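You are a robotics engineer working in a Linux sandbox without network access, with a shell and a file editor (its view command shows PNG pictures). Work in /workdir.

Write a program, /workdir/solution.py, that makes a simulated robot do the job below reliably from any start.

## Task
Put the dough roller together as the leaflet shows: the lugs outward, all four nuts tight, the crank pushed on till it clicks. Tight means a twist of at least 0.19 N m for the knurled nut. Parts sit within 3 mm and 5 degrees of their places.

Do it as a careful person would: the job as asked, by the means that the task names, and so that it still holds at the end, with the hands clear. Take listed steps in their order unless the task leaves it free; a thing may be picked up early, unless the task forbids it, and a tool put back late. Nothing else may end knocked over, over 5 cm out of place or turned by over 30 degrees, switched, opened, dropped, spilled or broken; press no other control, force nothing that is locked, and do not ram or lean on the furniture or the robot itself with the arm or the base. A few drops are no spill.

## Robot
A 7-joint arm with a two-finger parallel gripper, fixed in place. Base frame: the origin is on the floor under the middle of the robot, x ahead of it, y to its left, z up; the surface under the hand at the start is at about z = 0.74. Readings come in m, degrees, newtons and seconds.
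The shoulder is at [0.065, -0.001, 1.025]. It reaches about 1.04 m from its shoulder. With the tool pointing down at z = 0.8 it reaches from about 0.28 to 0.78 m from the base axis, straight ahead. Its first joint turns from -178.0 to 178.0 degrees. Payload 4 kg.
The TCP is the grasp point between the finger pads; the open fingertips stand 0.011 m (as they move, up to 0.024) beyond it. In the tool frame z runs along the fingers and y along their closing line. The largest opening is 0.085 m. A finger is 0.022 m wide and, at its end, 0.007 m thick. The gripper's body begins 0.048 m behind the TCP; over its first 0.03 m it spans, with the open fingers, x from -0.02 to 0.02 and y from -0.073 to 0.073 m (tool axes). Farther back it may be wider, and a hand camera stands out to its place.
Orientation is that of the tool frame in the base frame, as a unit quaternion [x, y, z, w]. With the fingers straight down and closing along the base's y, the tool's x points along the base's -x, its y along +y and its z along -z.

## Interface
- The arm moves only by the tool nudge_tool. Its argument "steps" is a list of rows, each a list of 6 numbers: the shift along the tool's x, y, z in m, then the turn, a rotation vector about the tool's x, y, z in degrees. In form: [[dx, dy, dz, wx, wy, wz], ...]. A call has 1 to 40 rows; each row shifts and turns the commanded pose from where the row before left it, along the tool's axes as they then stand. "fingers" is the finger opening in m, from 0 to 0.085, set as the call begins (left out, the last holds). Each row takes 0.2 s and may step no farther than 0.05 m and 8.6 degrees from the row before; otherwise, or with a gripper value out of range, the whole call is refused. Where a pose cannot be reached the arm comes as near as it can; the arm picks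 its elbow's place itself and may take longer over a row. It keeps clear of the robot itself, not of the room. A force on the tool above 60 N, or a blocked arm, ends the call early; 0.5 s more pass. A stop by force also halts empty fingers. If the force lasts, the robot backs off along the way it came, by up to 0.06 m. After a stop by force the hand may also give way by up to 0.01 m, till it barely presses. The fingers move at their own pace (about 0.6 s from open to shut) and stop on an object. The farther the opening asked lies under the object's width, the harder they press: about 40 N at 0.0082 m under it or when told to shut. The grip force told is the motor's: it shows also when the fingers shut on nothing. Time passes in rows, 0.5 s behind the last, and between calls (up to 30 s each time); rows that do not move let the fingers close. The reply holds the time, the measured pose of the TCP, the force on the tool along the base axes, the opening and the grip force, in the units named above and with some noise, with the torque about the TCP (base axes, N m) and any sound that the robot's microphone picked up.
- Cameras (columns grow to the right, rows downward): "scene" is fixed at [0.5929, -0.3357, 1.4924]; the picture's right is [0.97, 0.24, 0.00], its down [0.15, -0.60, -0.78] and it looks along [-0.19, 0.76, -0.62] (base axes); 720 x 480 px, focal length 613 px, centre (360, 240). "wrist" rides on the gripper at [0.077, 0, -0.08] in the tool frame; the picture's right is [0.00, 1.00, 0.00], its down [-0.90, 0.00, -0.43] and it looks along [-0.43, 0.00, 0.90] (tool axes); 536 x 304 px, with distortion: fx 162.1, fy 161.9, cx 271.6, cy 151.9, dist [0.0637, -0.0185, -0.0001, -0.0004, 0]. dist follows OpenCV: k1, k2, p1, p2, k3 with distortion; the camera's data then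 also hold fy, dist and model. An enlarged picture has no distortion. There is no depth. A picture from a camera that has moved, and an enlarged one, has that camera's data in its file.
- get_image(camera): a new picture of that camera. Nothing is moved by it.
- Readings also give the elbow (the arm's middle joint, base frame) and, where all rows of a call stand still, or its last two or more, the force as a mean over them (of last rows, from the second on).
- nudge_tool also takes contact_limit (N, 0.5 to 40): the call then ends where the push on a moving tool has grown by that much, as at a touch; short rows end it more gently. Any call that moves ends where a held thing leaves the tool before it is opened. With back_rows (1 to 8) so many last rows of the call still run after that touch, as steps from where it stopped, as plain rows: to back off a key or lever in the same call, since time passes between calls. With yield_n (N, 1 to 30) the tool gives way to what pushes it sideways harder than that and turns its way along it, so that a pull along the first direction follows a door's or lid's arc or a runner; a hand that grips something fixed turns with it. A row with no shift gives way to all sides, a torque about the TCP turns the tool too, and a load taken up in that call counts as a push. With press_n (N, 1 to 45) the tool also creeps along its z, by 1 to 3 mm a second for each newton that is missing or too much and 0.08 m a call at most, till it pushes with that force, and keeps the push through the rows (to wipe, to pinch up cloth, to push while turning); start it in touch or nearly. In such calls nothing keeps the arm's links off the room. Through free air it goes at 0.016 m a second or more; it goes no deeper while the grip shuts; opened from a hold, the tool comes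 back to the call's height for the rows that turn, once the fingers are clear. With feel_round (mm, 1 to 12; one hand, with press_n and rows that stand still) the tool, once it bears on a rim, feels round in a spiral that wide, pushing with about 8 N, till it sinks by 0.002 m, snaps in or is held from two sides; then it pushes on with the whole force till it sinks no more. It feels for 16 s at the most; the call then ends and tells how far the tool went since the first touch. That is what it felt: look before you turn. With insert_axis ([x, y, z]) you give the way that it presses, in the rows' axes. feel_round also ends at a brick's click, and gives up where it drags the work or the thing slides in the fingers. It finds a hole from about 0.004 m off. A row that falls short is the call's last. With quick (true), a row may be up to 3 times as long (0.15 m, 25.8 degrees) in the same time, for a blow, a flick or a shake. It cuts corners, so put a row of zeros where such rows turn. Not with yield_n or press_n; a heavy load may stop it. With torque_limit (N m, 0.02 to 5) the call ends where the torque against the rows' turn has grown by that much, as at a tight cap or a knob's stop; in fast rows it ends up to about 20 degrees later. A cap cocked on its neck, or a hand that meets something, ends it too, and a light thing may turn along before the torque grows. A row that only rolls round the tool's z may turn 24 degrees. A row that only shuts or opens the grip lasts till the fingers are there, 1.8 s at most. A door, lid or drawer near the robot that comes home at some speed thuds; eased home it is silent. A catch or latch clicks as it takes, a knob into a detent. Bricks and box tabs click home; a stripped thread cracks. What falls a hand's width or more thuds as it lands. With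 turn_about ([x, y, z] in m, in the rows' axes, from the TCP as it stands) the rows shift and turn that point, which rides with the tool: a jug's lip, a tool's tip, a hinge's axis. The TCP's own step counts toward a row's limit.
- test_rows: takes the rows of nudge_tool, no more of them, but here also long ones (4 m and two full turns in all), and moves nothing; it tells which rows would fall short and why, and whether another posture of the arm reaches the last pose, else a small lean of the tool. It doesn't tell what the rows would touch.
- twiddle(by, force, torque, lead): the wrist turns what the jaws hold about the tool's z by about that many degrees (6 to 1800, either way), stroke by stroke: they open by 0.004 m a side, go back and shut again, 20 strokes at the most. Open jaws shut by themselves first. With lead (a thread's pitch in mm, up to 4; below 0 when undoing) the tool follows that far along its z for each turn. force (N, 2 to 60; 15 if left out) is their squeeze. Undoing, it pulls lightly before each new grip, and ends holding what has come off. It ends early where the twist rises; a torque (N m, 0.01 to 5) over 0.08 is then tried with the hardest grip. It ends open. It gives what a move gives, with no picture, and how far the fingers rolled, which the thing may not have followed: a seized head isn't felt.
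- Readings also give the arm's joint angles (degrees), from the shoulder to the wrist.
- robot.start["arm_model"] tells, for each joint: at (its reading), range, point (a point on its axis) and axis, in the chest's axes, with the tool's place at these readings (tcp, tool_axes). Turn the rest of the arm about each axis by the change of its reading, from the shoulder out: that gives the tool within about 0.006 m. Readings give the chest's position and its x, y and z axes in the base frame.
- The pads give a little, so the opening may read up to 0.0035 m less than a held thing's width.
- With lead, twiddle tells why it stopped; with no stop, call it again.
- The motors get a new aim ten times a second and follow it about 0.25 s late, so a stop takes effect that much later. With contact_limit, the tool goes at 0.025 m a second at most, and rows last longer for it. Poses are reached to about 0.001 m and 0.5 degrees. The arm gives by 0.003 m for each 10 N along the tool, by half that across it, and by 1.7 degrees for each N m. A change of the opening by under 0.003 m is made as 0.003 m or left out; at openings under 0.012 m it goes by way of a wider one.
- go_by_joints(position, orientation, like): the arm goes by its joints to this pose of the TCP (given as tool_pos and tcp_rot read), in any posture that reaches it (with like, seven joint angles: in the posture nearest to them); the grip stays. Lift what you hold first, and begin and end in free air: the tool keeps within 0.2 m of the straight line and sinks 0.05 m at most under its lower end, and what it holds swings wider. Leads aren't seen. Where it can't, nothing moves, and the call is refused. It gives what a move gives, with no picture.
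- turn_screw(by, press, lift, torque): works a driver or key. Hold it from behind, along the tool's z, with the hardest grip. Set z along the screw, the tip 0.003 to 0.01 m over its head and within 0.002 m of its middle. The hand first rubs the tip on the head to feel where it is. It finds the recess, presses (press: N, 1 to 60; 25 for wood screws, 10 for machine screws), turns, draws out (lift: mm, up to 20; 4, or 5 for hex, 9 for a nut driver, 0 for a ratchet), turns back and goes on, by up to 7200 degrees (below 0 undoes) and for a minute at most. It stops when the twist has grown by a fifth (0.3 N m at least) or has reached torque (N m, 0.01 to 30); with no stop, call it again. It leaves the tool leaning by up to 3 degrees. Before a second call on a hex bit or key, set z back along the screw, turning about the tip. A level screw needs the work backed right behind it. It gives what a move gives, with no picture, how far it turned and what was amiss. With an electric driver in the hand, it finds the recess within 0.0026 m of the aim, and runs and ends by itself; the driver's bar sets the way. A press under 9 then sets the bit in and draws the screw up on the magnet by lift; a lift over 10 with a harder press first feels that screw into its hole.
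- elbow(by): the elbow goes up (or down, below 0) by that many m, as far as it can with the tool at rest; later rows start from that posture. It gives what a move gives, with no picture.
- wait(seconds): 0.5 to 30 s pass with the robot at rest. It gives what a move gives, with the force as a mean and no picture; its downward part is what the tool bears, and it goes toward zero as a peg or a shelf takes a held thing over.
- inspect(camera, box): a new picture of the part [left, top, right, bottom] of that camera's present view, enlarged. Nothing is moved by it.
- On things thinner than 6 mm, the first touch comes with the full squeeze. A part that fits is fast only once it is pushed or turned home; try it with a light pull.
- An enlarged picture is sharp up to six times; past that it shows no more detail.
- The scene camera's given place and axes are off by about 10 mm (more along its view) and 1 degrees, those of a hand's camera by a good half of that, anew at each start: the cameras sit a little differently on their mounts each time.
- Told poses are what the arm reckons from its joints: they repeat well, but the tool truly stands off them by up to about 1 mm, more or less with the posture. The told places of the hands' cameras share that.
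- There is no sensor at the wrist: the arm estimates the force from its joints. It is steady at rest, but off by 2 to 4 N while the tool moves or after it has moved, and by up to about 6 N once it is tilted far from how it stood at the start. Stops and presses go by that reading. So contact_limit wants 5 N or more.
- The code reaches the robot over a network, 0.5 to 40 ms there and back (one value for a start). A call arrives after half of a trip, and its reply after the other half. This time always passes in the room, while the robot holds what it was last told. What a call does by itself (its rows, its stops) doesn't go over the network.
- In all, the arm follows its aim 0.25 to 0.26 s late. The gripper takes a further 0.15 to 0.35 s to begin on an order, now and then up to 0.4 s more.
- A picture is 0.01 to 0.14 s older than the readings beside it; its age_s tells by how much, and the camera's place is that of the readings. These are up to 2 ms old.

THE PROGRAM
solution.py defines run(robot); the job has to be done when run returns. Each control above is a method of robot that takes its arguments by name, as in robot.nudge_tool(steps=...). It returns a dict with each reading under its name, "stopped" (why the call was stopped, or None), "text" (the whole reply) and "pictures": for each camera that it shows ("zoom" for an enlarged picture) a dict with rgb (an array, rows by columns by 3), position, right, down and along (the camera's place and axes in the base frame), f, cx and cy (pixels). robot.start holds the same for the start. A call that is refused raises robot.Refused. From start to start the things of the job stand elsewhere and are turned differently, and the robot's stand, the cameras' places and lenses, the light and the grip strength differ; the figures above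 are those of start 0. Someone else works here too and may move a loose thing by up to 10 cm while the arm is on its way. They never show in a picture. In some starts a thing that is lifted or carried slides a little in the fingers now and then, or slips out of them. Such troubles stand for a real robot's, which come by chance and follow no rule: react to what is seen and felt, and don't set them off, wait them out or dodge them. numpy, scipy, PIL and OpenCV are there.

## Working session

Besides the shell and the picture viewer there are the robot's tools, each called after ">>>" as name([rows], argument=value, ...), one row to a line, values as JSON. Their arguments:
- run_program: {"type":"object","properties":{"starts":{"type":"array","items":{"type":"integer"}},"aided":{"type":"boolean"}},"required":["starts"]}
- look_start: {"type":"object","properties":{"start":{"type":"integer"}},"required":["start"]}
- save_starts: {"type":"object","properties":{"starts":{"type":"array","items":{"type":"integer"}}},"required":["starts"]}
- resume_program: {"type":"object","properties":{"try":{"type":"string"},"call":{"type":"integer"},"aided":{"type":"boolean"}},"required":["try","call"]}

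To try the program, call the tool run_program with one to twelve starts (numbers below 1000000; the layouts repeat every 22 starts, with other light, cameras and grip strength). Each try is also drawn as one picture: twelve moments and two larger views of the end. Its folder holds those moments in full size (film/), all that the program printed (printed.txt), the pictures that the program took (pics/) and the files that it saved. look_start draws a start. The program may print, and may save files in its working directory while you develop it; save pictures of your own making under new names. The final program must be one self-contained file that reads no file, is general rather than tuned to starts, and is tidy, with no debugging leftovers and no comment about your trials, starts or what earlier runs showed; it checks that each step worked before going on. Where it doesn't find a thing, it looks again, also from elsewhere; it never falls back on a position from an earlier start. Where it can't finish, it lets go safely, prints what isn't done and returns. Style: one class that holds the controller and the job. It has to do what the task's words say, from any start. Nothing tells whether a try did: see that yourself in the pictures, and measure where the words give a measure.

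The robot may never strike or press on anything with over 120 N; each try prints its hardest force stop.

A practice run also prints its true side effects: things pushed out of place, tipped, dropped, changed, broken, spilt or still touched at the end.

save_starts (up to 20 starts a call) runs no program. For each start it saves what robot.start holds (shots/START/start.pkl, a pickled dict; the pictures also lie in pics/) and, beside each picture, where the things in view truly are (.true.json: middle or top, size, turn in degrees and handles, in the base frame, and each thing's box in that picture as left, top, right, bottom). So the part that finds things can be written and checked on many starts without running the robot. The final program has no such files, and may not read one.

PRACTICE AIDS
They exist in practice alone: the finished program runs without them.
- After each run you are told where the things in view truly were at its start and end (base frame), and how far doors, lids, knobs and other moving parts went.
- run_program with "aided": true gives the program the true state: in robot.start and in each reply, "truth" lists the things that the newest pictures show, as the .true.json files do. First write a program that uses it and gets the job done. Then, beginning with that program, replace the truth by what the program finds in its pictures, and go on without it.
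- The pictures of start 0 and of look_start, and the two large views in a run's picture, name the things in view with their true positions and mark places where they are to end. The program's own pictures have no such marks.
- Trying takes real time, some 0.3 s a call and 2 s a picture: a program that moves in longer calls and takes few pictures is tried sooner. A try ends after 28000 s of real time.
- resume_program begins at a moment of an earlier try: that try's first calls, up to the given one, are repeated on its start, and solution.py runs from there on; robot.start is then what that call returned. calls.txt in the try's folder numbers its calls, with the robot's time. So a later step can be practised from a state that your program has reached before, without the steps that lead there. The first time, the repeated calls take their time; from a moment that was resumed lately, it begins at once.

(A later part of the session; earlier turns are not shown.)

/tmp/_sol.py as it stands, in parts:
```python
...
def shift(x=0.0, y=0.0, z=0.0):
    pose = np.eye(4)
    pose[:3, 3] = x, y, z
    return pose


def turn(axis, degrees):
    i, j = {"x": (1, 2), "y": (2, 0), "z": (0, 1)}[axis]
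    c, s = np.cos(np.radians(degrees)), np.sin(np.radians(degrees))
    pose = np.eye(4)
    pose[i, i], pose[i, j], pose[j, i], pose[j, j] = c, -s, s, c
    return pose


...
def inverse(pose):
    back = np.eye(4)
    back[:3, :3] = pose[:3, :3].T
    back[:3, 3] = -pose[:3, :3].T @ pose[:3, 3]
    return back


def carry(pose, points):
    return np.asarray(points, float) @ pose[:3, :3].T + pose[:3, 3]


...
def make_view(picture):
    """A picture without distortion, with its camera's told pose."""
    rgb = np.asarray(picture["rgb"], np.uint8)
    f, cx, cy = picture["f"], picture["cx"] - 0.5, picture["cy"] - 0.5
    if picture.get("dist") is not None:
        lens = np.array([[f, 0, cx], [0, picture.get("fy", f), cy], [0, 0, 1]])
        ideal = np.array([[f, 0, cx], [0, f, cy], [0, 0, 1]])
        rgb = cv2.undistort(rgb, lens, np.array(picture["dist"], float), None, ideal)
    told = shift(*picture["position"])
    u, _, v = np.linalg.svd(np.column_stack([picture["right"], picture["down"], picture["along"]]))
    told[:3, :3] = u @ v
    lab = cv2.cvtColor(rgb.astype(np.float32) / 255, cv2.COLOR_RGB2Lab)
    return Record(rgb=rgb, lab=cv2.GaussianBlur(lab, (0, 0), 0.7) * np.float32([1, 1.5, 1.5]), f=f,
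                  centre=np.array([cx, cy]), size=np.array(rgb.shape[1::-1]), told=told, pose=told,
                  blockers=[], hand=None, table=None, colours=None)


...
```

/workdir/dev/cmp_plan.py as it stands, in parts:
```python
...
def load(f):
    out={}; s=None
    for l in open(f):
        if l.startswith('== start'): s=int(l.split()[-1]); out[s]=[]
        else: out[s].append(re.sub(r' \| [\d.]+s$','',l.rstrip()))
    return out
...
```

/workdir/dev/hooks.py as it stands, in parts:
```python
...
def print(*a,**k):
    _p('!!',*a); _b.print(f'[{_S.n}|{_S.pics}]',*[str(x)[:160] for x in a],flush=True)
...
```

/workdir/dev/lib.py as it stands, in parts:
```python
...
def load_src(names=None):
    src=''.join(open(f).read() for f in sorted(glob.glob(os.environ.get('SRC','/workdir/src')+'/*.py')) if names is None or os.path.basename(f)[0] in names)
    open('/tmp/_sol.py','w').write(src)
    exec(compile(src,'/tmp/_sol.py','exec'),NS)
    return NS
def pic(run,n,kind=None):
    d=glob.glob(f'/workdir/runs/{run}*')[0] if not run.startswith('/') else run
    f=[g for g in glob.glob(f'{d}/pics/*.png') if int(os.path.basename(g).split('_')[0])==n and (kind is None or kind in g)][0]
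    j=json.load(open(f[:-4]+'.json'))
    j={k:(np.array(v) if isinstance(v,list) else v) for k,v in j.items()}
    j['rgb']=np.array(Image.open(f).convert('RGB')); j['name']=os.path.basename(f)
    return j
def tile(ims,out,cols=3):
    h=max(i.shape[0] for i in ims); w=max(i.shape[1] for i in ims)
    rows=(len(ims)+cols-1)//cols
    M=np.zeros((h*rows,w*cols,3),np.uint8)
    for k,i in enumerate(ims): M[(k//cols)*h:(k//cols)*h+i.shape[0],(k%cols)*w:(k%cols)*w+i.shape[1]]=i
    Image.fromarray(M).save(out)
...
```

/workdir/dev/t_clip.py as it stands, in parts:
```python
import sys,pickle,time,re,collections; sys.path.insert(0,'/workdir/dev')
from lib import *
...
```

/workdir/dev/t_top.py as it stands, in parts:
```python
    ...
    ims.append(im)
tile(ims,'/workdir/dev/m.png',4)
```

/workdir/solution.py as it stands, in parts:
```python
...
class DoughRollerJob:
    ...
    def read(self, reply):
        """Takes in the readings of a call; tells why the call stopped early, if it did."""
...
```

>>> run_program(starts=[3012,3013,3014,3015,3016,3017,3018,3019,3020,3021,3022,3023])

```text
start 3012: the program ran to its end; ended at 2208 s after 751 calls; force stops 0; side effects: none; picture: runs/038_start3012/film.png
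truly, at the start (base frame, m): brass bush middle [0.368, -0.182, 0.75], turned 177.0 degrees; brass bush middle [0.369, -0.072, 0.75], turned 87.0 degrees; spacer block middle [0.475, -0.154, 0.763], turned 17.0 degrees; spacer block middle [0.688, 0.091, 0.763], turned -81.0 degrees; pressure block middle [0.346, -0.258, 0.75], turned -77.0 degrees; pressure block middle [0.642, -0.422, 0.75], turned -88.0 degrees; driving roller middle [0.484, 0.299, 0.774], turned 177.0 degrees; idle roller middle [0.575, 0.313, 0.774], turned 177.0 degrees; bearing bridge middle [0.693, 0.18, 0.746], turned -108.0 degrees; bearing bridge middle [0.371, 0.376, 0.746], turned 108.0 degrees; knurled nut middle [0.365, 0.274, 0.748], turned 11.0 degrees; knurled nut middle [0.37, 0.021, 0.748], turned -107.0 degrees; knurled nut middle [0.591, -0.265, 0.748], turned 143.0 degrees; knurled nut middle [0.416, -0.347, 0.748], turned 48.0 degrees; crank middle [0.7, -0.243, 0.752], turned 21.0 degrees
truly, at the end (base frame, m): brass bush middle [0.54, -0.106, 0.82], turned -90.0 degrees; brass bush middle [0.54, 0.106, 0.82], turned 90.0 degrees; spacer block middle [0.54, -0.106, 0.853], turned -90.0 degrees; spacer block middle [0.54, 0.106, 0.853], turned 90.0 degrees; pressure block middle [0.54, 0.106, 0.886], turned 90.0 degrees; pressure block middle [0.54, -0.106, 0.886], turned -90.0 degrees; driving roller middle [0.54, -0.018, 0.829], turned 180.0 degrees; idle roller middle [0.54, 0.0, 0.875], turned 180.0 degrees; bearing bridge middle [0.541, 0.098, 0.902], turned -90.0 degrees; bearing bridge middle [0.54, -0.098, 0.902], turned 90.0 degrees; knurled nut middle [0.511, 0.097, 0.916], turned 28.0 degrees; knurled nut middle [0.569, 0.097, 0.916], turned -43.0 degrees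; knurled nut middle [0.569, -0.097, 0.916], turned 2.0 degrees; knurled nut middle [0.511, -0.097, 0.916], turned 140.0 degrees; crank middle [0.543, -0.175, 0.797], turned 0.0 degrees
spacer: the spacer has left the fingers
spacer: the spacer has left the fingers
nut: the nut has left the fingers
The dough roller is put together.

start 3013: the program ran to its end; ended at 2217 s after 814 calls; force stops 0; side effects: none; picture: runs/038_start3013/film.png
truly, at the start (base frame, m): brass bush middle [0.451, 0.091, 0.75], turned 36.0 degrees; brass bush middle [0.646, 0.243, 0.75], turned -179.0 degrees; spacer block middle [0.439, 0.222, 0.763], turned -7.0 degrees; spacer block middle [0.656, 0.147, 0.763], turned 35.0 degrees; pressure block middle [0.837, 0.232, 0.75], turned -57.0 degrees; pressure block middle [0.749, -0.049, 0.75], turned 34.0 degrees; driving roller middle [0.269, 0.561, 0.774], turned -163.0 degrees; idle roller middle [0.35, 0.605, 0.774], turned -163.0 degrees; bearing bridge middle [0.092, 0.504, 0.746], turned 14.0 degrees; bearing bridge middle [0.165, 0.391, 0.746], turned -58.0 degrees; knurled nut middle [0.345, 0.33, 0.748], turned -152.0 degrees; knurled nut middle [0.617, 0.496, 0.748], turned -12.0 degrees; knurled nut middle [0.238, 0.363, 0.748], turned -134.0 degrees; knurled nut middle [0.55, 0.501, 0.748], turned 112.0 degrees; crank middle [0.731, 0.321, 0.752], turned 36.0 degrees
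truly, at the end (base frame, m): brass bush middle [0.562, 0.272, 0.82], turned -45.0 degrees; brass bush middle [0.413, 0.421, 0.82], turned 135.0 degrees; spacer block middle [0.413, 0.422, 0.853], turned 135.0 degrees; spacer block middle [0.563, 0.271, 0.853], turned -45.0 degrees; pressure block middle [0.563, 0.271, 0.886], turned -45.0 degrees; pressure block middle [0.413, 0.422, 0.886], turned 135.0 degrees; driving roller middle [0.501, 0.334, 0.829], turned -135.0 degrees; idle roller middle [0.488, 0.347, 0.875], turned -135.0 degrees; bearing bridge middle [0.557, 0.278, 0.902], turned -45.0 degrees; bearing bridge middle [0.42, 0.416, 0.902], turned -45.0 degrees; knurled nut middle [0.44, 0.435, 0.916], turned -24.0 degrees; knurled nut middle [0.577, 0.298, 0.916], turned 6.0 degrees; knurled nut middle [0.399, 0.394, 0.916], turned -85.0 degrees; knurled nut middle [0.536, 0.257, 0.916], turned 9.0 degrees; crank middle [0.615, 0.226, 0.797], turned 45.0 degrees
pressure block: the pressure block has left the fingers
bridge: the bridge has left the fingers
looking: the arm did not get across (None)
looking: the hand did not get where it was to go (None)
backing out: the hand did not get where it was to go (None)
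backing out: the hand did not get where it was to go (None)
crank: the crank has left the fingers
The dough roller is put together.

start 3014: the program ran to its end; ended at 2083 s after 735 calls; force stops 0; side effects: none; picture: runs/038_start3014/film.png
truly, at the start (base frame, m): brass bush middle [0.563, 0.406, 0.75], turned 95.0 degrees; brass bush middle [0.557, 0.205, 0.75], turned 8.0 degrees; spacer block middle [0.369, 0.274, 0.763], turned -120.0 degrees; spacer block middle [0.744, 0.236, 0.763], turned -78.0 degrees; pressure block middle [0.545, 0.551, 0.75], turned -15.0 degrees; pressure block middle [0.622, 0.45, 0.75], turned 163.0 degrees; driving roller middle [0.141, 0.631, 0.774], turned -135.0 degrees; idle roller middle [0.192, 0.708, 0.774], turned -135.0 degrees; bearing bridge middle [0.035, 0.529, 0.746], turned -127.0 degrees; bearing bridge middle [0.26, 0.752, 0.746], turned -173.0 degrees; knurled nut middle [0.232, 0.379, 0.748], turned 83.0 degrees; knurled nut middle [0.149, 0.52, 0.748], turned 146.0 degrees; knurled nut middle [0.316, 0.332, 0.748], turned 157.0 degrees; knurled nut middle [0.208, 0.481, 0.748], turned 118.0 degrees; crank middle [0.693, 0.392, 0.752], turned 45.0 degrees
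truly, at the end (base frame, m): brass bush middle [0.307, 0.528, 0.82], turned 135.0 degrees; brass bush middle [0.457, 0.378, 0.82], turned -45.0 degrees; spacer block middle [0.307, 0.528, 0.853], turned 135.0 degrees; spacer block middle [0.457, 0.377, 0.853], turned -45.0 degrees; pressure block middle [0.457, 0.377, 0.886], turned -45.0 degrees; pressure block middle [0.307, 0.528, 0.886], turned 135.0 degrees; driving roller middle [0.395, 0.44, 0.829], turned -135.0 degrees; idle roller middle [0.382, 0.453, 0.875], turned -135.0 degrees; bearing bridge middle [0.313, 0.522, 0.902], turned 135.0 degrees; bearing bridge middle [0.451, 0.383, 0.902], turned 136.0 degrees; knurled nut middle [0.293, 0.501, 0.916], turned 144.0 degrees; knurled nut middle [0.471, 0.404, 0.916], turned 178.0 degrees; knurled nut middle [0.43, 0.363, 0.916], turned -158.0 degrees; knurled nut middle [0.334, 0.542, 0.916], turned 168.0 degrees; crank middle [0.508, 0.331, 0.797], turned 45.0 degrees
bush: the bush has left the fingers
bridge: the bridge has left the fingers
The dough roller is put together.

start 3015: the program ran to its end; ended at 2207 s after 756 calls; force stops 0; side effects: none; picture: runs/038_start3015/film.png
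truly, at the start (base frame, m): brass bush middle [0.455, 0.082, 0.75], turned -92.0 degrees; brass bush middle [0.503, -0.009, 0.75], turned -85.0 degrees; spacer block middle [0.212, 0.321, 0.763], turned 63.0 degrees; spacer block middle [0.612, 0.14, 0.763], turned -67.0 degrees; pressure block middle [0.339, 0.245, 0.75], turned 141.0 degrees; pressure block middle [0.577, 0.275, 0.75], turned 71.0 degrees; driving roller middle [0.065, 0.55, 0.774], turned -138.0 degrees; idle roller middle [0.119, 0.625, 0.774], turned -138.0 degrees; bearing bridge middle [0.288, 0.593, 0.746], turned -53.0 degrees; bearing bridge middle [0.242, 0.219, 0.746], turned 77.0 degrees; knurled nut middle [0.151, 0.395, 0.748], turned -84.0 degrees; knurled nut middle [0.513, 0.476, 0.748], turned 34.0 degrees; knurled nut middle [0.504, 0.394, 0.748], turned -63.0 degrees; knurled nut middle [0.542, 0.187, 0.748], turned -155.0 degrees; crank middle [0.674, 0.336, 0.752], turned 22.0 degrees
truly, at the end (base frame, m): brass bush middle [0.421, 0.342, 0.82], turned -45.0 degrees; spacer block middle [0.421, 0.342, 0.853], turned -45.0 degrees; pressure block middle [0.421, 0.342, 0.886], turned -45.0 degrees; driving roller middle [0.359, 0.405, 0.829], turned -135.0 degrees; idle roller middle [0.346, 0.418, 0.875], turned -135.0 degrees; bearing bridge middle [0.277, 0.486, 0.902], turned 135.0 degrees; bearing bridge middle [0.416, 0.348, 0.902], turned 135.0 degrees; knurled nut middle [0.298, 0.506, 0.916], turned -36.0 degrees; knurled nut middle [0.395, 0.328, 0.916], turned 141.0 degrees; knurled nut middle [0.436, 0.369, 0.916], turned -106.0 degrees; knurled nut middle [0.257, 0.465, 0.916], turned -46.0 degrees; crank middle [0.472, 0.296, 0.797], turned 45.0 degrees
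bush: the bush has left the fingers
spacer: the spacer has left the fingers
nut: the nut has left the fingers
The dough roller is put together.

start 3016: the program ran to its end; ended at 2160 s after 741 calls; force stops 0; side effects: none; picture: runs/038_start3016/film.png
truly, at the start (base frame, m): brass bush middle [0.674, -0.06, 0.75], turned 159.0 degrees; brass bush middle [0.309, -0.001, 0.75], turned 79.0 degrees; spacer block middle [0.404, -0.119, 0.763], turned 178.0 degrees; spacer block middle [0.821, -0.118, 0.763], turned -106.0 degrees; pressure block middle [0.487, -0.306, 0.75], turned -26.0 degrees; pressure block middle [0.372, -0.229, 0.75], turned -109.0 degrees; driving roller middle [0.453, 0.366, 0.774], turned 165.0 degrees; idle roller middle [0.545, 0.36, 0.774], turned 165.0 degrees; bearing bridge middle [0.548, 0.18, 0.746], turned -128.0 degrees; bearing bridge middle [0.34, 0.062, 0.746], turned -82.0 degrees; knurled nut middle [0.358, 0.121, 0.748], turned 7.0 degrees; knurled nut middle [0.319, 0.352, 0.748], turned 37.0 degrees; knurled nut middle [0.267, -0.173, 0.748], turned 169.0 degrees; knurled nut middle [0.323, 0.193, 0.748], turned 87.0 degrees; crank middle [0.524, -0.148, 0.752], turned 26.0 degrees; roller cradle middle [0.5, 0.372, 0.758], turned -105.0 degrees
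truly, at the end (base frame, m): brass bush middle [0.49, -0.056, 0.82], turned -90.0 degrees; spacer block middle [0.49, -0.056, 0.853], turned -90.0 degrees; pressure block middle [0.49, -0.056, 0.886], turned -90.0 degrees; driving roller middle [0.49, 0.032, 0.829], turned 180.0 degrees; idle roller middle [0.49, 0.05, 0.875], turned 180.0 degrees; bearing bridge middle [0.49, -0.047, 0.902], turned 90.0 degrees; bearing bridge middle [0.489, 0.147, 0.902], turned -90.0 degrees; knurled nut middle [0.519, 0.147, 0.916], turned 39.0 degrees; knurled nut middle [0.461, -0.047, 0.916], turned 25.0 degrees; knurled nut middle [0.519, -0.047, 0.916], turned -117.0 degrees; knurled nut middle [0.461, 0.147, 0.916], turned 120.0 degrees; crank middle [0.494, -0.125, 0.797], turned 0.0 degrees
spacer: the spacer has left the fingers
spacer: the spacer has left the fingers
The dough roller is put together.

start 3017: the program ran to its end; ended at 1888 s after 655 calls; force stops 0; side effects: none; picture: runs/038_start3017/film.png
truly, at the start (base frame, m): brass bush middle [0.422, 0.318, 0.75], turned 38.0 degrees; brass bush middle [0.418, 0.141, 0.75], turned -135.0 degrees; spacer block middle [0.292, 0.304, 0.763], turned 100.0 degrees; spacer block middle [0.491, 0.121, 0.763], turned 23.0 degrees; pressure block middle [0.473, 0.55, 0.75], turned -86.0 degrees; pressure block middle [0.555, 0.443, 0.75], turned 70.0 degrees; driving roller middle [0.052, 0.652, 0.774], turned -129.0 degrees; idle roller middle [0.094, 0.734, 0.774], turned -129.0 degrees; bearing bridge middle [-0.053, 0.563, 0.746], turned -73.0 degrees; bearing bridge middle [0.278, 0.64, 0.746], turned 112.0 degrees; knurled nut middle [0.081, 0.384, 0.748], turned -124.0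 degrees; knurled nut middle [0.283, 0.215, 0.748], turned -49.0 degrees; knurled nut middle [0.427, 0.243, 0.748], turned 85.0 degrees; knurled nut middle [0.369, 0.259, 0.748], turned -99.0 degrees; crank middle [0.565, 0.313, 0.752], turned 33.0 degrees
truly, at the end (base frame, m): brass bush middle [0.386, 0.377, 0.82], turned -45.0 degrees; spacer block middle [0.386, 0.378, 0.853], turned -45.0 degrees; pressure block middle [0.386, 0.377, 0.886], turned -45.0 degrees; pressure block middle [0.236, 0.528, 0.886], turned 135.0 degrees; driving roller middle [0.324, 0.44, 0.829], turned -135.0 degrees; idle roller middle [0.311, 0.453, 0.875], turned -135.0 degrees; bearing bridge middle [0.38, 0.384, 0.902], turned -45.0 degrees; bearing bridge middle [0.242, 0.522, 0.902], turned 135.0 degrees; knurled nut middle [0.263, 0.542, 0.916], turned -91.0 degrees; knurled nut middle [0.4, 0.404, 0.916], turned 10.0 degrees; knurled nut middle [0.359, 0.363, 0.916], turned 162.0 degrees; knurled nut middle [0.222, 0.501, 0.916], turned -23.0 degrees; crank middle [0.439, 0.334, 0.797], turned 45.0 degrees
bridge: the bridge has left the fingers
The dough roller is put together.

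start 3018: the program ran to its end; ended at 1995 s after 627 calls; force stops 0; side effects: none; picture: runs/038_start3018/film.png
truly, at the start (base frame, m): brass bush middle [0.621, 0.091, 0.75], turned 142.0 degrees; brass bush middle [0.768, 0.23, 0.75], turned -87.0 degrees; spacer block middle [0.415, 0.128, 0.763], turned -116.0 degrees; spacer block middle [0.589, 0.494, 0.763], turned 109.0 degrees; pressure block middle [0.214, 0.308, 0.75], turned -32.0 degrees; pressure block middle [0.658, 0.232, 0.75], turned 58.0 degrees; driving roller middle [0.175, 0.662, 0.774], turned -126.0 degrees; idle roller middle [0.213, 0.746, 0.774], turned -126.0 degrees; bearing bridge middle [0.001, 0.656, 0.746], turned 57.0 degrees; bearing bridge middle [0.109, 0.481, 0.746], turned 40.0 degrees; knurled nut middle [0.328, 0.181, 0.748], turned 141.0 degrees; knurled nut middle [0.17, 0.488, 0.748], turned 114.0 degrees; knurled nut middle [0.365, 0.248, 0.748], turned 155.0 degrees; knurled nut middle [0.618, 0.307, 0.748], turned -68.0 degrees; crank middle [0.547, 0.386, 0.752], turned 44.0 degrees
truly, at the end (base frame, m): brass bush middle [0.421, 0.342, 0.82], turned -45.0 degrees; spacer block middle [0.422, 0.342, 0.853], turned -45.0 degrees; pressure block middle [0.422, 0.342, 0.886], turned -45.0 degrees; driving roller middle [0.359, 0.405, 0.829], turned -135.0 degrees; idle roller middle [0.346, 0.418, 0.875], turned -135.0 degrees; bearing bridge middle [0.416, 0.348, 0.902], turned -45.0 degrees; bearing bridge middle [0.278, 0.487, 0.902], turned -45.0 degrees; knurled nut middle [0.395, 0.328, 0.916], turned -156.0 degrees; knurled nut middle [0.299, 0.506, 0.916], turned 163.0 degrees; knurled nut middle [0.257, 0.465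, 0.916], turned -100.0 degrees; knurled nut middle [0.436, 0.369, 0.916], turned -8.0 degrees; crank middle [0.47, 0.294, 0.796], turned 46.0 degrees
bush: the bush has left the fingers
The dough roller is put together.

start 3019: the program ran to its end; ended at 1725 s after 545 calls; force stops 0; side effects: none; picture: runs/038_start3019/film.png
truly, at the start (base frame, m): brass bush middle [0.416, 0.086, 0.75], turned -177.0 degrees; brass bush middle [0.545, -0.133, 0.75], turned -3.0 degrees; spacer block middle [0.726, -0.255, 0.763], turned 2.0 degrees; spacer block middle [0.482, -0.214, 0.763], turned -155.0 degrees; pressure block middle [0.663, -0.152, 0.75], turned -144.0 degrees; pressure block middle [0.459, 0.006, 0.75], turned 150.0 degrees; driving roller middle [0.584, 0.38, 0.774], turned 158.0 degrees; idle roller middle [0.675, 0.364, 0.774], turned 158.0 degrees; bearing bridge middle [0.598, 0.207, 0.746], turned 66.0 degrees; bearing bridge middle [0.406, 0.45, 0.746], turned -139.0 degrees; knurled nut middle [0.475, 0.399, 0.748], turned -83.0 degrees; knurled nut middle [0.474, -0.074, 0.748], turned -52.0 degrees; knurled nut middle [0.409, 0.327, 0.748], turned -85.0 degrees; knurled nut middle [0.641, -0.25, 0.748], turned 109.0 degrees; crank middle [0.772, -0.087, 0.752], turned -24.0 degrees
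truly, at the end (base frame, m): brass bush middle [0.59, -0.056, 0.82], turned -90.0 degrees; spacer block middle [0.59, -0.056, 0.853], turned -90.0 degrees; pressure block middle [0.59, -0.056, 0.886], turned -90.0 degrees; driving roller middle [0.59, 0.032, 0.829], turned 180.0 degrees; idle roller middle [0.59, 0.05, 0.875], turned 180.0 degrees; bearing bridge middle [0.59, 0.147, 0.902], turned 90.0 degrees; bearing bridge middle [0.59, -0.047, 0.902], turned 90.0 degrees; knurled nut middle [0.619, -0.047, 0.916], turned -91.0 degrees; knurled nut middle [0.619, 0.147, 0.916], turned 42.0 degrees; knurled nut middle [0.561, 0.147, 0.916], turned -75.0 degrees; knurled nut middle [0.561, -0.047, 0.916], turned -176.0 degrees; crank middle [0.592, -0.125, 0.797], turned 0.0 degrees
The dough roller is put together.

start 3020: the program ran to its end; ended at 2258 s after 777 calls; force stops 0; side effects: none; picture: runs/038_start3020/film.png
truly, at the start (base frame, m): brass bush middle [0.144, -0.35, 0.75], turned 144.0 degrees; brass bush middle [0.104, -0.769, 0.75], turned 15.0 degrees; spacer block middle [0.37, -0.62, 0.763], turned 142.0 degrees; spacer block middle [0.067, -0.632, 0.763], turned -43.0 degrees; pressure block middle [-0.033, -0.488, 0.75], turned -20.0 degrees; pressure block middle [0.081, -0.508, 0.75], turned -155.0 degrees; driving roller middle [0.514, -0.2, 0.774], turned 131.0 degrees; idle roller middle [0.587, -0.256, 0.774], turned 131.0 degrees; bearing bridge middle [0.508, -0.016, 0.746], turned -62.0 degrees; bearing bridge middle [0.503, -0.438, 0.746], turned 129.0 degrees; knurled nut middle [0.464, -0.126, 0.748], turned -147.0 degrees; knurled nut middle [0.317, -0.163, 0.748], turned 86.0 degrees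; knurled nut middle [0.142, -0.587, 0.748], turned -179.0 degrees; knurled nut middle [0.335, -0.216, 0.748], turned -128.0 degrees; crank middle [0.349, -0.728, 0.752], turned -38.0 degrees
truly, at the end (base frame, m): brass bush middle [0.236, -0.527, 0.82], turned -135.0 degrees; spacer block middle [0.236, -0.527, 0.853], turned -135.0 degrees; pressure block middle [0.236, -0.527, 0.886], turned -135.0 degrees; driving roller middle [0.299, -0.465, 0.829], turned 135.0 degrees; idle roller middle [0.312, -0.452, 0.875], turned 135.0 degrees; bearing bridge middle [0.242, -0.522, 0.902], turned -135.0 degrees; bearing bridge middle [0.38, -0.384, 0.902], turned -135.0 degrees; knurled nut middle [0.263, -0.542, 0.916], turned -145.0 degrees; knurled nut middle [0.359, -0.363, 0.916], turned 117.0 degrees; knurled nut middle [0.222, -0.501, 0.916], turned -118.0 degrees; knurled nut middle [0.4, -0.404, 0.916], turned -79.0 degrees; crank middle [0.188, -0.576, 0.796], turned -44.0 degrees
spacer: the spacer has left the fingers
pressure block: the fingers did not close on the pressure block as they should
pressure block: the pressure block has left the fingers
The dough roller is put together.

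start 3021: the program ran to its end; ended at 2412 s after 965 calls; force stops 0; side effects: none; picture: runs/038_start3021/film.png
truly, at the start (base frame, m): brass bush middle [0.394, -0.589, 0.75], turned -128.0 degrees; brass bush middle [0.349, -0.7, 0.75], turned 14.0 degrees; spacer block middle [0.321, -0.288, 0.763], turned 175.0 degrees; spacer block middle [0.603, -0.366, 0.763], turned 18.0 degrees; pressure block middle [0.701, -0.37, 0.75], turned 131.0 degrees; pressure block middle [0.619, -0.427, 0.75], turned 173.0 degrees; driving roller middle [0.423, 0.074, 0.774], turned 172.0 degrees; idle roller middle [0.515, 0.08, 0.774], turned 172.0 degrees; bearing bridge middle [0.26, -0.222, 0.746], turned -2.0 degrees; bearing bridge middle [0.325, -0.028, 0.746], turned 19.0 degrees; knurled nut middle [0.529, -0.084, 0.748], turned -81.0 degrees; knurled nut middle [0.395, -0.418, 0.748], turned -158.0 degrees; knurled nut middle [0.382, -0.303, 0.748], turned -90.0 degrees; knurled nut middle [0.315, -0.419, 0.748], turned 164.0 degrees; crank middle [0.506, -0.566, 0.752], turned 37.0 degrees
truly, at the end (base frame, m): brass bush middle [0.49, -0.356, 0.82], turned -90.0 degrees; spacer block middle [0.49, -0.356, 0.853], turned -90.0 degrees; pressure block middle [0.49, -0.356, 0.886], turned -90.0 degrees; pressure block middle [0.49, -0.144, 0.886], turned 90.0 degrees; driving roller middle [0.49, -0.267, 0.829], turned 180.0 degrees; idle roller middle [0.49, -0.25, 0.875], turned 180.0 degrees; bearing bridge middle [0.49, -0.347, 0.902], turned 90.0 degrees; bearing bridge middle [0.491, -0.152, 0.902], turned -90.0 degrees; knurled nut middle [0.519, -0.347, 0.916], turned -37.0 degrees; knurled nut middle [0.461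, -0.347, 0.916], turned 51.0 degrees; knurled nut middle [0.519, -0.153, 0.916], turned 80.0 degrees; knurled nut middle [0.461, -0.153, 0.916], turned -110.0 degrees; crank middle [0.495, -0.424, 0.797], turned 0.0 degrees
nut: the nut has left the fingers
nut: the nut has left the fingers
nut: the nut has left the fingers
nut: the nut has left the fingers
nut: the nut has left the fingers
nut: the nut has left the fingers
The dough roller is put together.

start 3022: the program ran to its end; ended at 2518 s after 900 calls; force stops 0; side effects: none; picture: runs/038_start3022/film.png
truly, at the start (base frame, m): brass bush middle [0.633, 0.058, 0.75], turned 110.0 degrees; brass bush middle [0.36, 0.166, 0.75], turned 122.0 degrees; spacer block middle [0.496, 0.113, 0.763], turned -16.0 degrees; spacer block middle [0.568, -0.006, 0.763], turned 67.0 degrees; pressure block middle [0.639, 0.383, 0.75], turned -32.0 degrees; pressure block middle [0.557, 0.19, 0.75], turned -55.0 degrees; driving roller middle [0.273, 0.569, 0.774], turned -132.0 degrees; idle roller middle [0.319, 0.648, 0.774], turned -132.0 degrees; bearing bridge middle [0.178, 0.47, 0.746], turned -74.0 degrees; bearing bridge middle [0.241, 0.271, 0.746], turned 47.0 degrees; knurled nut middle [0.538, 0.412, 0.748], turned -121.0 degrees; knurled nut middle [0.51, 0.486, 0.748], turned 109.0 degrees; knurled nut middle [0.502, 0.017, 0.748], turned 138.0 degrees; crank middle [0.757, 0.165, 0.752], turned 12.0 degrees
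truly, at the end (base frame, m): brass bush middle [0.528, 0.236, 0.82], turned -45.0 degrees; brass bush middle [0.377, 0.386, 0.82], turned 135.0 degrees; spacer block middle [0.377, 0.386, 0.853], turned 135.0 degrees; spacer block middle [0.527, 0.236, 0.853], turned -45.0 degrees; pressure block middle [0.528, 0.236, 0.886], turned -45.0 degrees; pressure block middle [0.377, 0.386, 0.886], turned 135.0 degrees; driving roller middle [0.465, 0.299, 0.829], turned -135.0 degrees; idle roller middle [0.453, 0.31, 0.875], turned -135.0 degrees; bearing bridge middle [0.521, 0.242, 0.902], turned -45.0 degrees; bearing bridge middle [0.384, 0.38, 0.902], turned 135.0 degrees; knurled nut middle [0.542, 0.263, 0.916], turned -96.0 degrees; knurled nut middle [0.501, 0.222, 0.916], turned -14.0 degrees; knurled nut middle [0.405, 0.4, 0.916], turned 21.0 degrees; knurled nut middle [0.364, 0.359, 0.916], turned -167.0 degrees; crank middle [0.576, 0.188, 0.796], turned 46.0 degrees
bush: the bush has left the fingers
spacer: the spacer has left the fingers
nut: the nut has left the fingers
nut: the nut has left the fingers
nut: the nut has left the fingers
The dough roller is put together.

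start 3023: the program ran to its end; ended at 2159 s after 699 calls; force stops 0; side effects: none; picture: runs/038_start3023/film.png
truly, at the start (base frame, m): brass bush middle [0.33, 0.316, 0.75], turned -89.0 degrees; brass bush middle [0.663, -0.033, 0.75], turned 20.0 degrees; spacer block middle [0.446, 0.006, 0.763], turned -166.0 degrees; spacer block middle [0.76, 0.237, 0.763], turned 79.0 degrees; pressure block middle [0.314, 0.181, 0.75], turned -129.0 degrees; pressure block middle [0.475, 0.125, 0.75], turned 48.0 degrees; driving roller middle [0.406, 0.613, 0.774], turned -177.0 degrees; idle roller middle [0.495, 0.636, 0.774], turned -177.0 degrees; bearing bridge middle [0.304, 0.785, 0.746], turned 154.0 degrees; bearing bridge middle [0.31, 0.565, 0.746], turned -64.0 degrees; knurled nut middle [0.352, 0.117, 0.748], turned 71.0 degrees; knurled nut middle [0.673, 0.293, 0.748], turned -176.0 degrees; knurled nut middle [0.639, 0.173, 0.748], turned -116.0 degrees; knurled nut middle [0.374, 0.44, 0.748], turned -122.0 degrees; crank middle [0.573, 0.017, 0.752], turned 1.0 degrees
truly, at the end (base frame, m): brass bush middle [0.44, 0.406, 0.82], turned 90.0 degrees; brass bush middle [0.44, 0.194, 0.82], turned -90.0 degrees; spacer block middle [0.44, 0.194, 0.853], turned -90.0 degrees; spacer block middle [0.44, 0.406, 0.853], turned 90.0 degrees; pressure block middle [0.44, 0.406, 0.886], turned 90.0 degrees; pressure block middle [0.44, 0.194, 0.886], turned -90.0 degrees; driving roller middle [0.44, 0.282, 0.829], turned -180.0 degrees; idle roller middle [0.441, 0.3, 0.875], turned 180.0 degrees; bearing bridge middle [0.439, 0.203, 0.902], turned 90.0 degrees; bearing bridge middle [0.44, 0.397, 0.902], turned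 -90.0 degrees; knurled nut middle [0.411, 0.397, 0.916], turned 161.0 degrees; knurled nut middle [0.469, 0.397, 0.916], turned -105.0 degrees; knurled nut middle [0.411, 0.203, 0.916], turned -55.0 degrees; knurled nut middle [0.469, 0.203, 0.916], turned -150.0 degrees; crank middle [0.446, 0.125, 0.797], turned 0.0 degrees
spacer: the spacer has left the fingers
bridge: the bridge has left the fingers
The dough roller is put together.
```

```bash
cd /workdir; ls runs/038_start3015 runs/038_start3015/film; head -5 runs/038_start3015/calls.txt; grep -n -i "twiddle" runs/038_start3015/calls.txt | head -12 | cut -c1-250; tail -12 runs/038_start3015/calls.txt | cut -c1-250; cat runs/038_start3015/printed.txt
```

```text
runs/038_start3015:
calls.txt
film
film.png
pics
printed.txt
solution.py

runs/038_start3015/film:
00_0s.png
01_53s.png
02_102s.png
03_149s.png
04_269s.png
05_447s.png
06_684s.png
07_913s.png
08_1201s.png
09_1416s.png
10_1778s.png
11_2207s.png
1 0.1 s get_image
2 8.7 s go_by_joints
3 9.4 s nudge_tool
4 9.4 s get_image
5 10.4 s nudge_tool
470:470 848.7 s twiddle
471:471 880.8 s twiddle
472:472 913.3 s twiddle
473:473 945.4 s twiddle
474:474 977.6 s twiddle
475:475 1010.9 s twiddle
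476:476 1022.5 s twiddle
477:477 1053.3 s twiddle
513:513 1134.3 s twiddle
514:514 1167.8 s twiddle
515:515 1201.2 s twiddle
516:516 1234.7 s twiddle
740 2186.2 s nudge_tool
741 2188.1 s nudge_tool
742 2190.2 s nudge_tool
743 2191.7 s nudge_tool
744 2193.8 s nudge_tool
745 2195.5 s nudge_tool
746 2198.4 s nudge_tool
747 2199.5 s nudge_tool
748 2201.2 s nudge_tool
749 2201.9 s nudge_tool
750 2201.9 s inspect
751 2207.4 s nudge_tool
bush: the bush has left the fingers
spacer: the spacer has left the fingers
nut: the nut has left the fingers
The dough roller is put together.
```

View /workdir/runs/038_start3015/film.png

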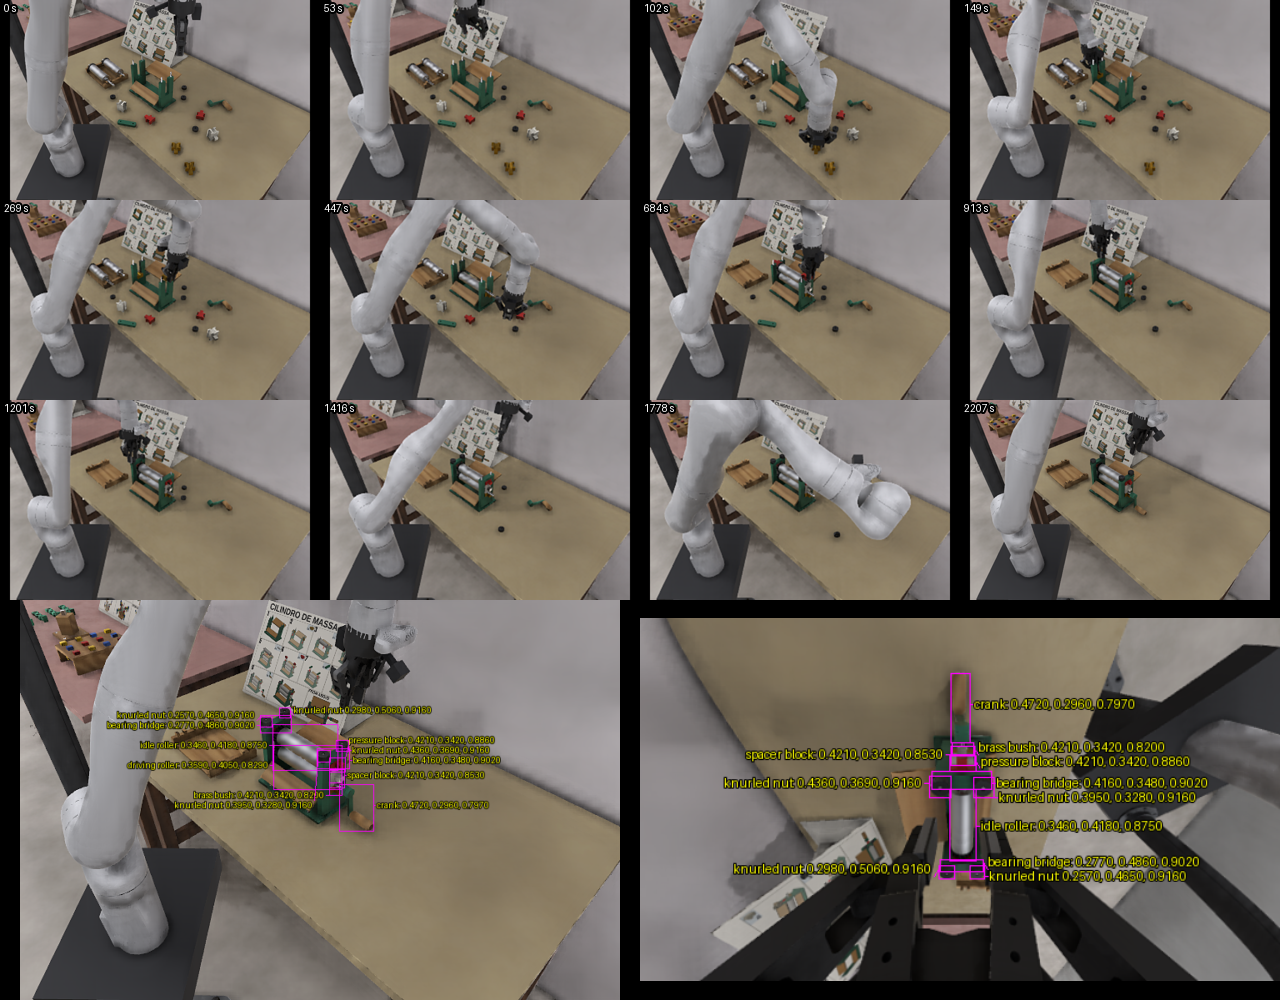

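```bash
cd /workdir && cat > dev/t_far.py <<'E'
import sys; sys.path.insert(0,'/workdir/dev')
from lib import *
globals().update(load_src())
F={3015:(.346,.418,-45),3016:(.49,.05,-90),3017:(.311,.453,-45),3018:(.346,.418,-45),3019:(.59,.05,-90),3020:(.312,-.452,-135),3021:(.49,-.25,-90)}
ims=[]
for s,(x,y,yaw) in F.items():
    d=f'/workdir/runs/038_start{s}'; fr=shift(x,y,.74)@turn('z',yaw)
    first=min(int(l.split()[0]) for l in open(d+'/calls.txt') if 'twiddle' in l)
    C=[]
    for g in glob.glob(d+'/pics/*.json'):
        n=int(os.path.basename(g).split('_')[0]); j=json.load(open(g))
        if 'scene' in g or 'position' not in j: continue
        cam=carry(inverse(fr),np.array(j['position'])); R=np.array([j['right'],j['down'],j['along']])
        p=R@(carry(fr,np.array([-.118,0,.115]))-j['position'])
        if p[2]<.05 or cam[0]>-.125: continue
        px=np.array([j['cx'],j['cy']])+j['f']*p[:2]/p[2]
        side=(-.118-cam[0])/np.linalg.norm(p)
        if (abs(px-(268,153))<(240,130)).all(): C.append((n,side*min(j['f']/p[2],2500),px,j['f']/p[2]))
    late=[c for c in C if c[0]>first-130]
    for n,_,px,sc in sorted(sorted(late,key=lambda c:-c[1])[:3],key=lambda c:c[0]):
        im=pic(d,n)['rgb']; z=260/(.12*sc)
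        out=cv2.warpAffine(im,np.array([[z,0,130-z*px[0]],[0,z,130-z*px[1]]]),(260,260),flags=cv2.INTER_CUBIC)
        cv2.putText(out,f'{s} #{n}',(3,12),0,.4,(255,255,0),1); ims.append(out)
tile(ims,'dev/m.png',6)
E
python3 dev/t_far.py
```

```text
(no output)
```

View /workdir/dev/m.png

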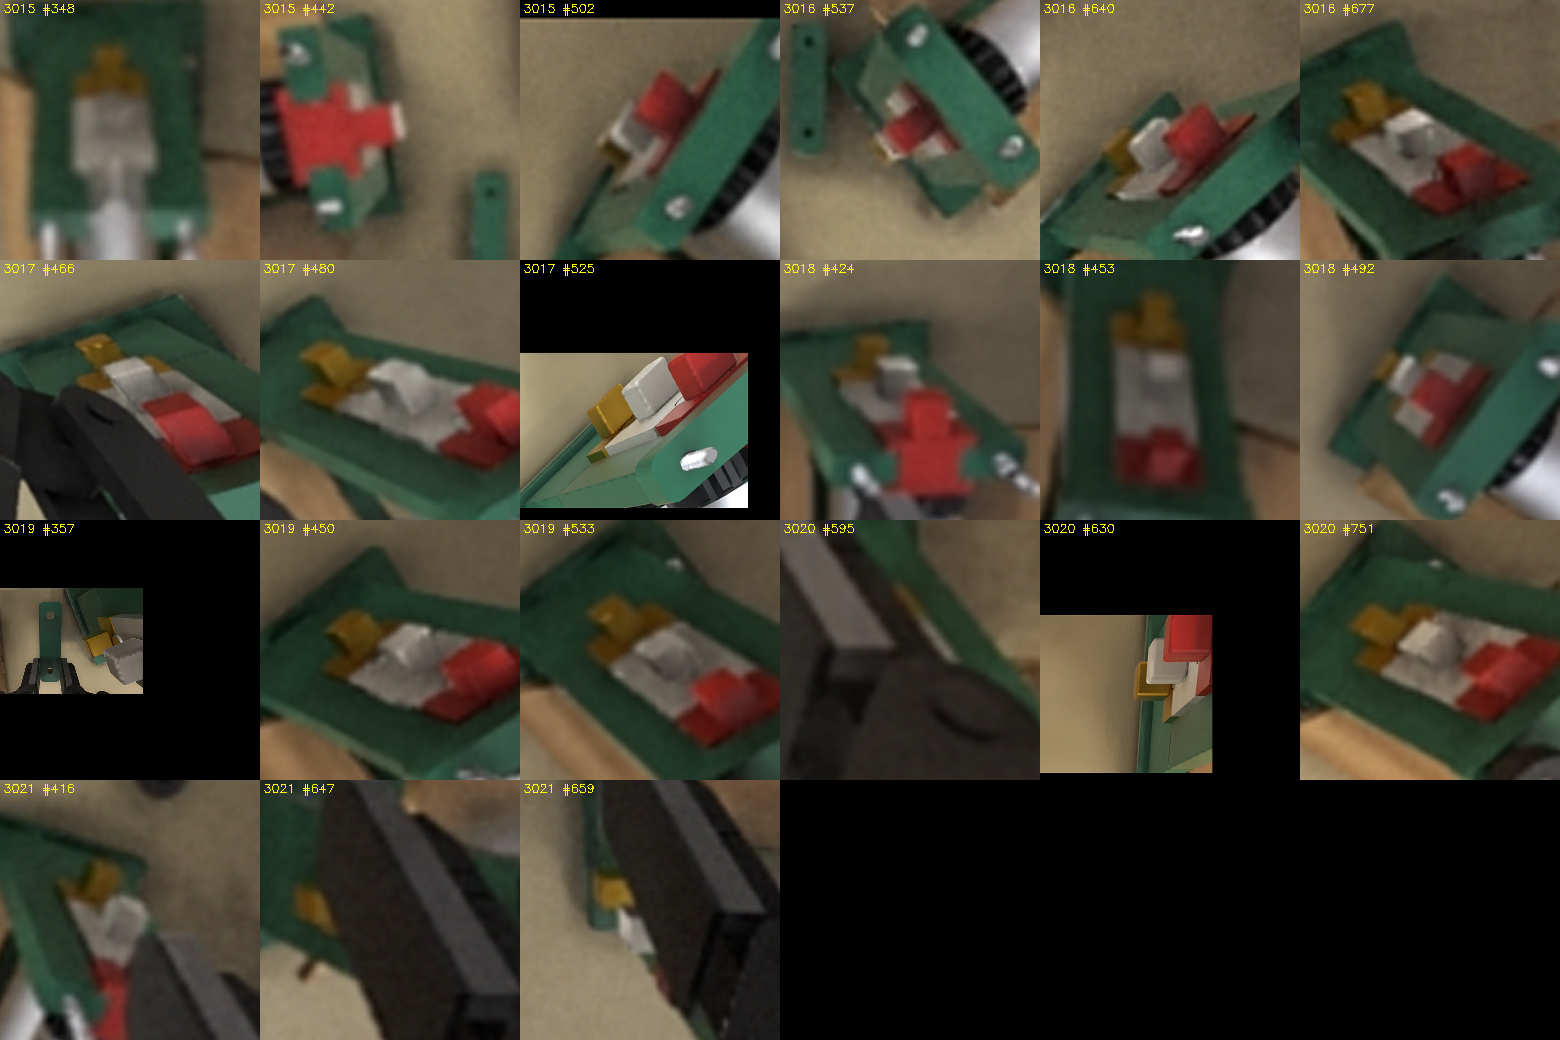

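```bash
cd /workdir && cmp solution.py runs/038_start3023/solution.py && echo identical; head -24 solution.py; grep -c "^class " solution.py; grep -n -i -E "truth|debug|pickle|open\(|imwrite|\.save\(|trial|earlier run|start [0-9]|sleep|TODO" solution.py; python3 - <<'E'
import ast,re
s=open('/workdir/solution.py').read(); t=ast.parse(s)
names=[n.name for n in ast.walk(t) if isinstance(n,ast.FunctionDef)]+[x.id for n in t.body if isinstance(n,ast.Assign) for tg in n.targets for x in ast.walk(tg) if isinstance(x,ast.Name)]
print('unused:',[n for n in names if len(re.findall(r'\b'+n+r'\b',s))<2])
E
for d in runs/038_*; do echo -n "$(grep -c 'left the fingers' $d/printed.txt) "; done; echo; cat runs/038_*/printed.txt | sed 's/^[a-z ]*: the [a-z ]* has left the fingers/slip/' | sort | uniq -c
```

```text
identical
"""Puts the dough roller together as its leaflet shows.

Every thing is modelled as a few convex solids. The models serve three ends: their edges are fitted
to the pictures of the hand camera, they hide one another in those pictures, and they keep the hand
clear of the room. Lengths are in metres unless marked mm; poses are 4 x 4 matrices.
"""
import re
from functools import lru_cache, partial
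from heapq import heappop, heappush
from itertools import product
from types import SimpleNamespace as Record

import cv2
import numpy as np
from scipy.spatial import ConvexHull
from scipy.spatial.transform import Rotation

MM = 0.001
UP = np.array([0.0, 0.0, 1.0])
LOW, BERTH, STRIDE = 0.055, 0.02, 0.03  # a load's least height, its distance from things, and its route's grid
BENT = 8  # the least bend of the wrist on such a route, in degrees
COLOURS = ("green", "red", "brass", "pale", "black", "wood")


1
unused: ['__init__']
3 3 2 3 2 1 1 0 2 6 5 2 
     12 The dough roller is put together.
      2 backing out: the hand did not get where it was to go (None)
      1 looking: the arm did not get across (None)
      1 looking: the hand did not get where it was to go (None)
      1 pressure block: the fingers did not close on the pressure block as they should
     30 slip
```

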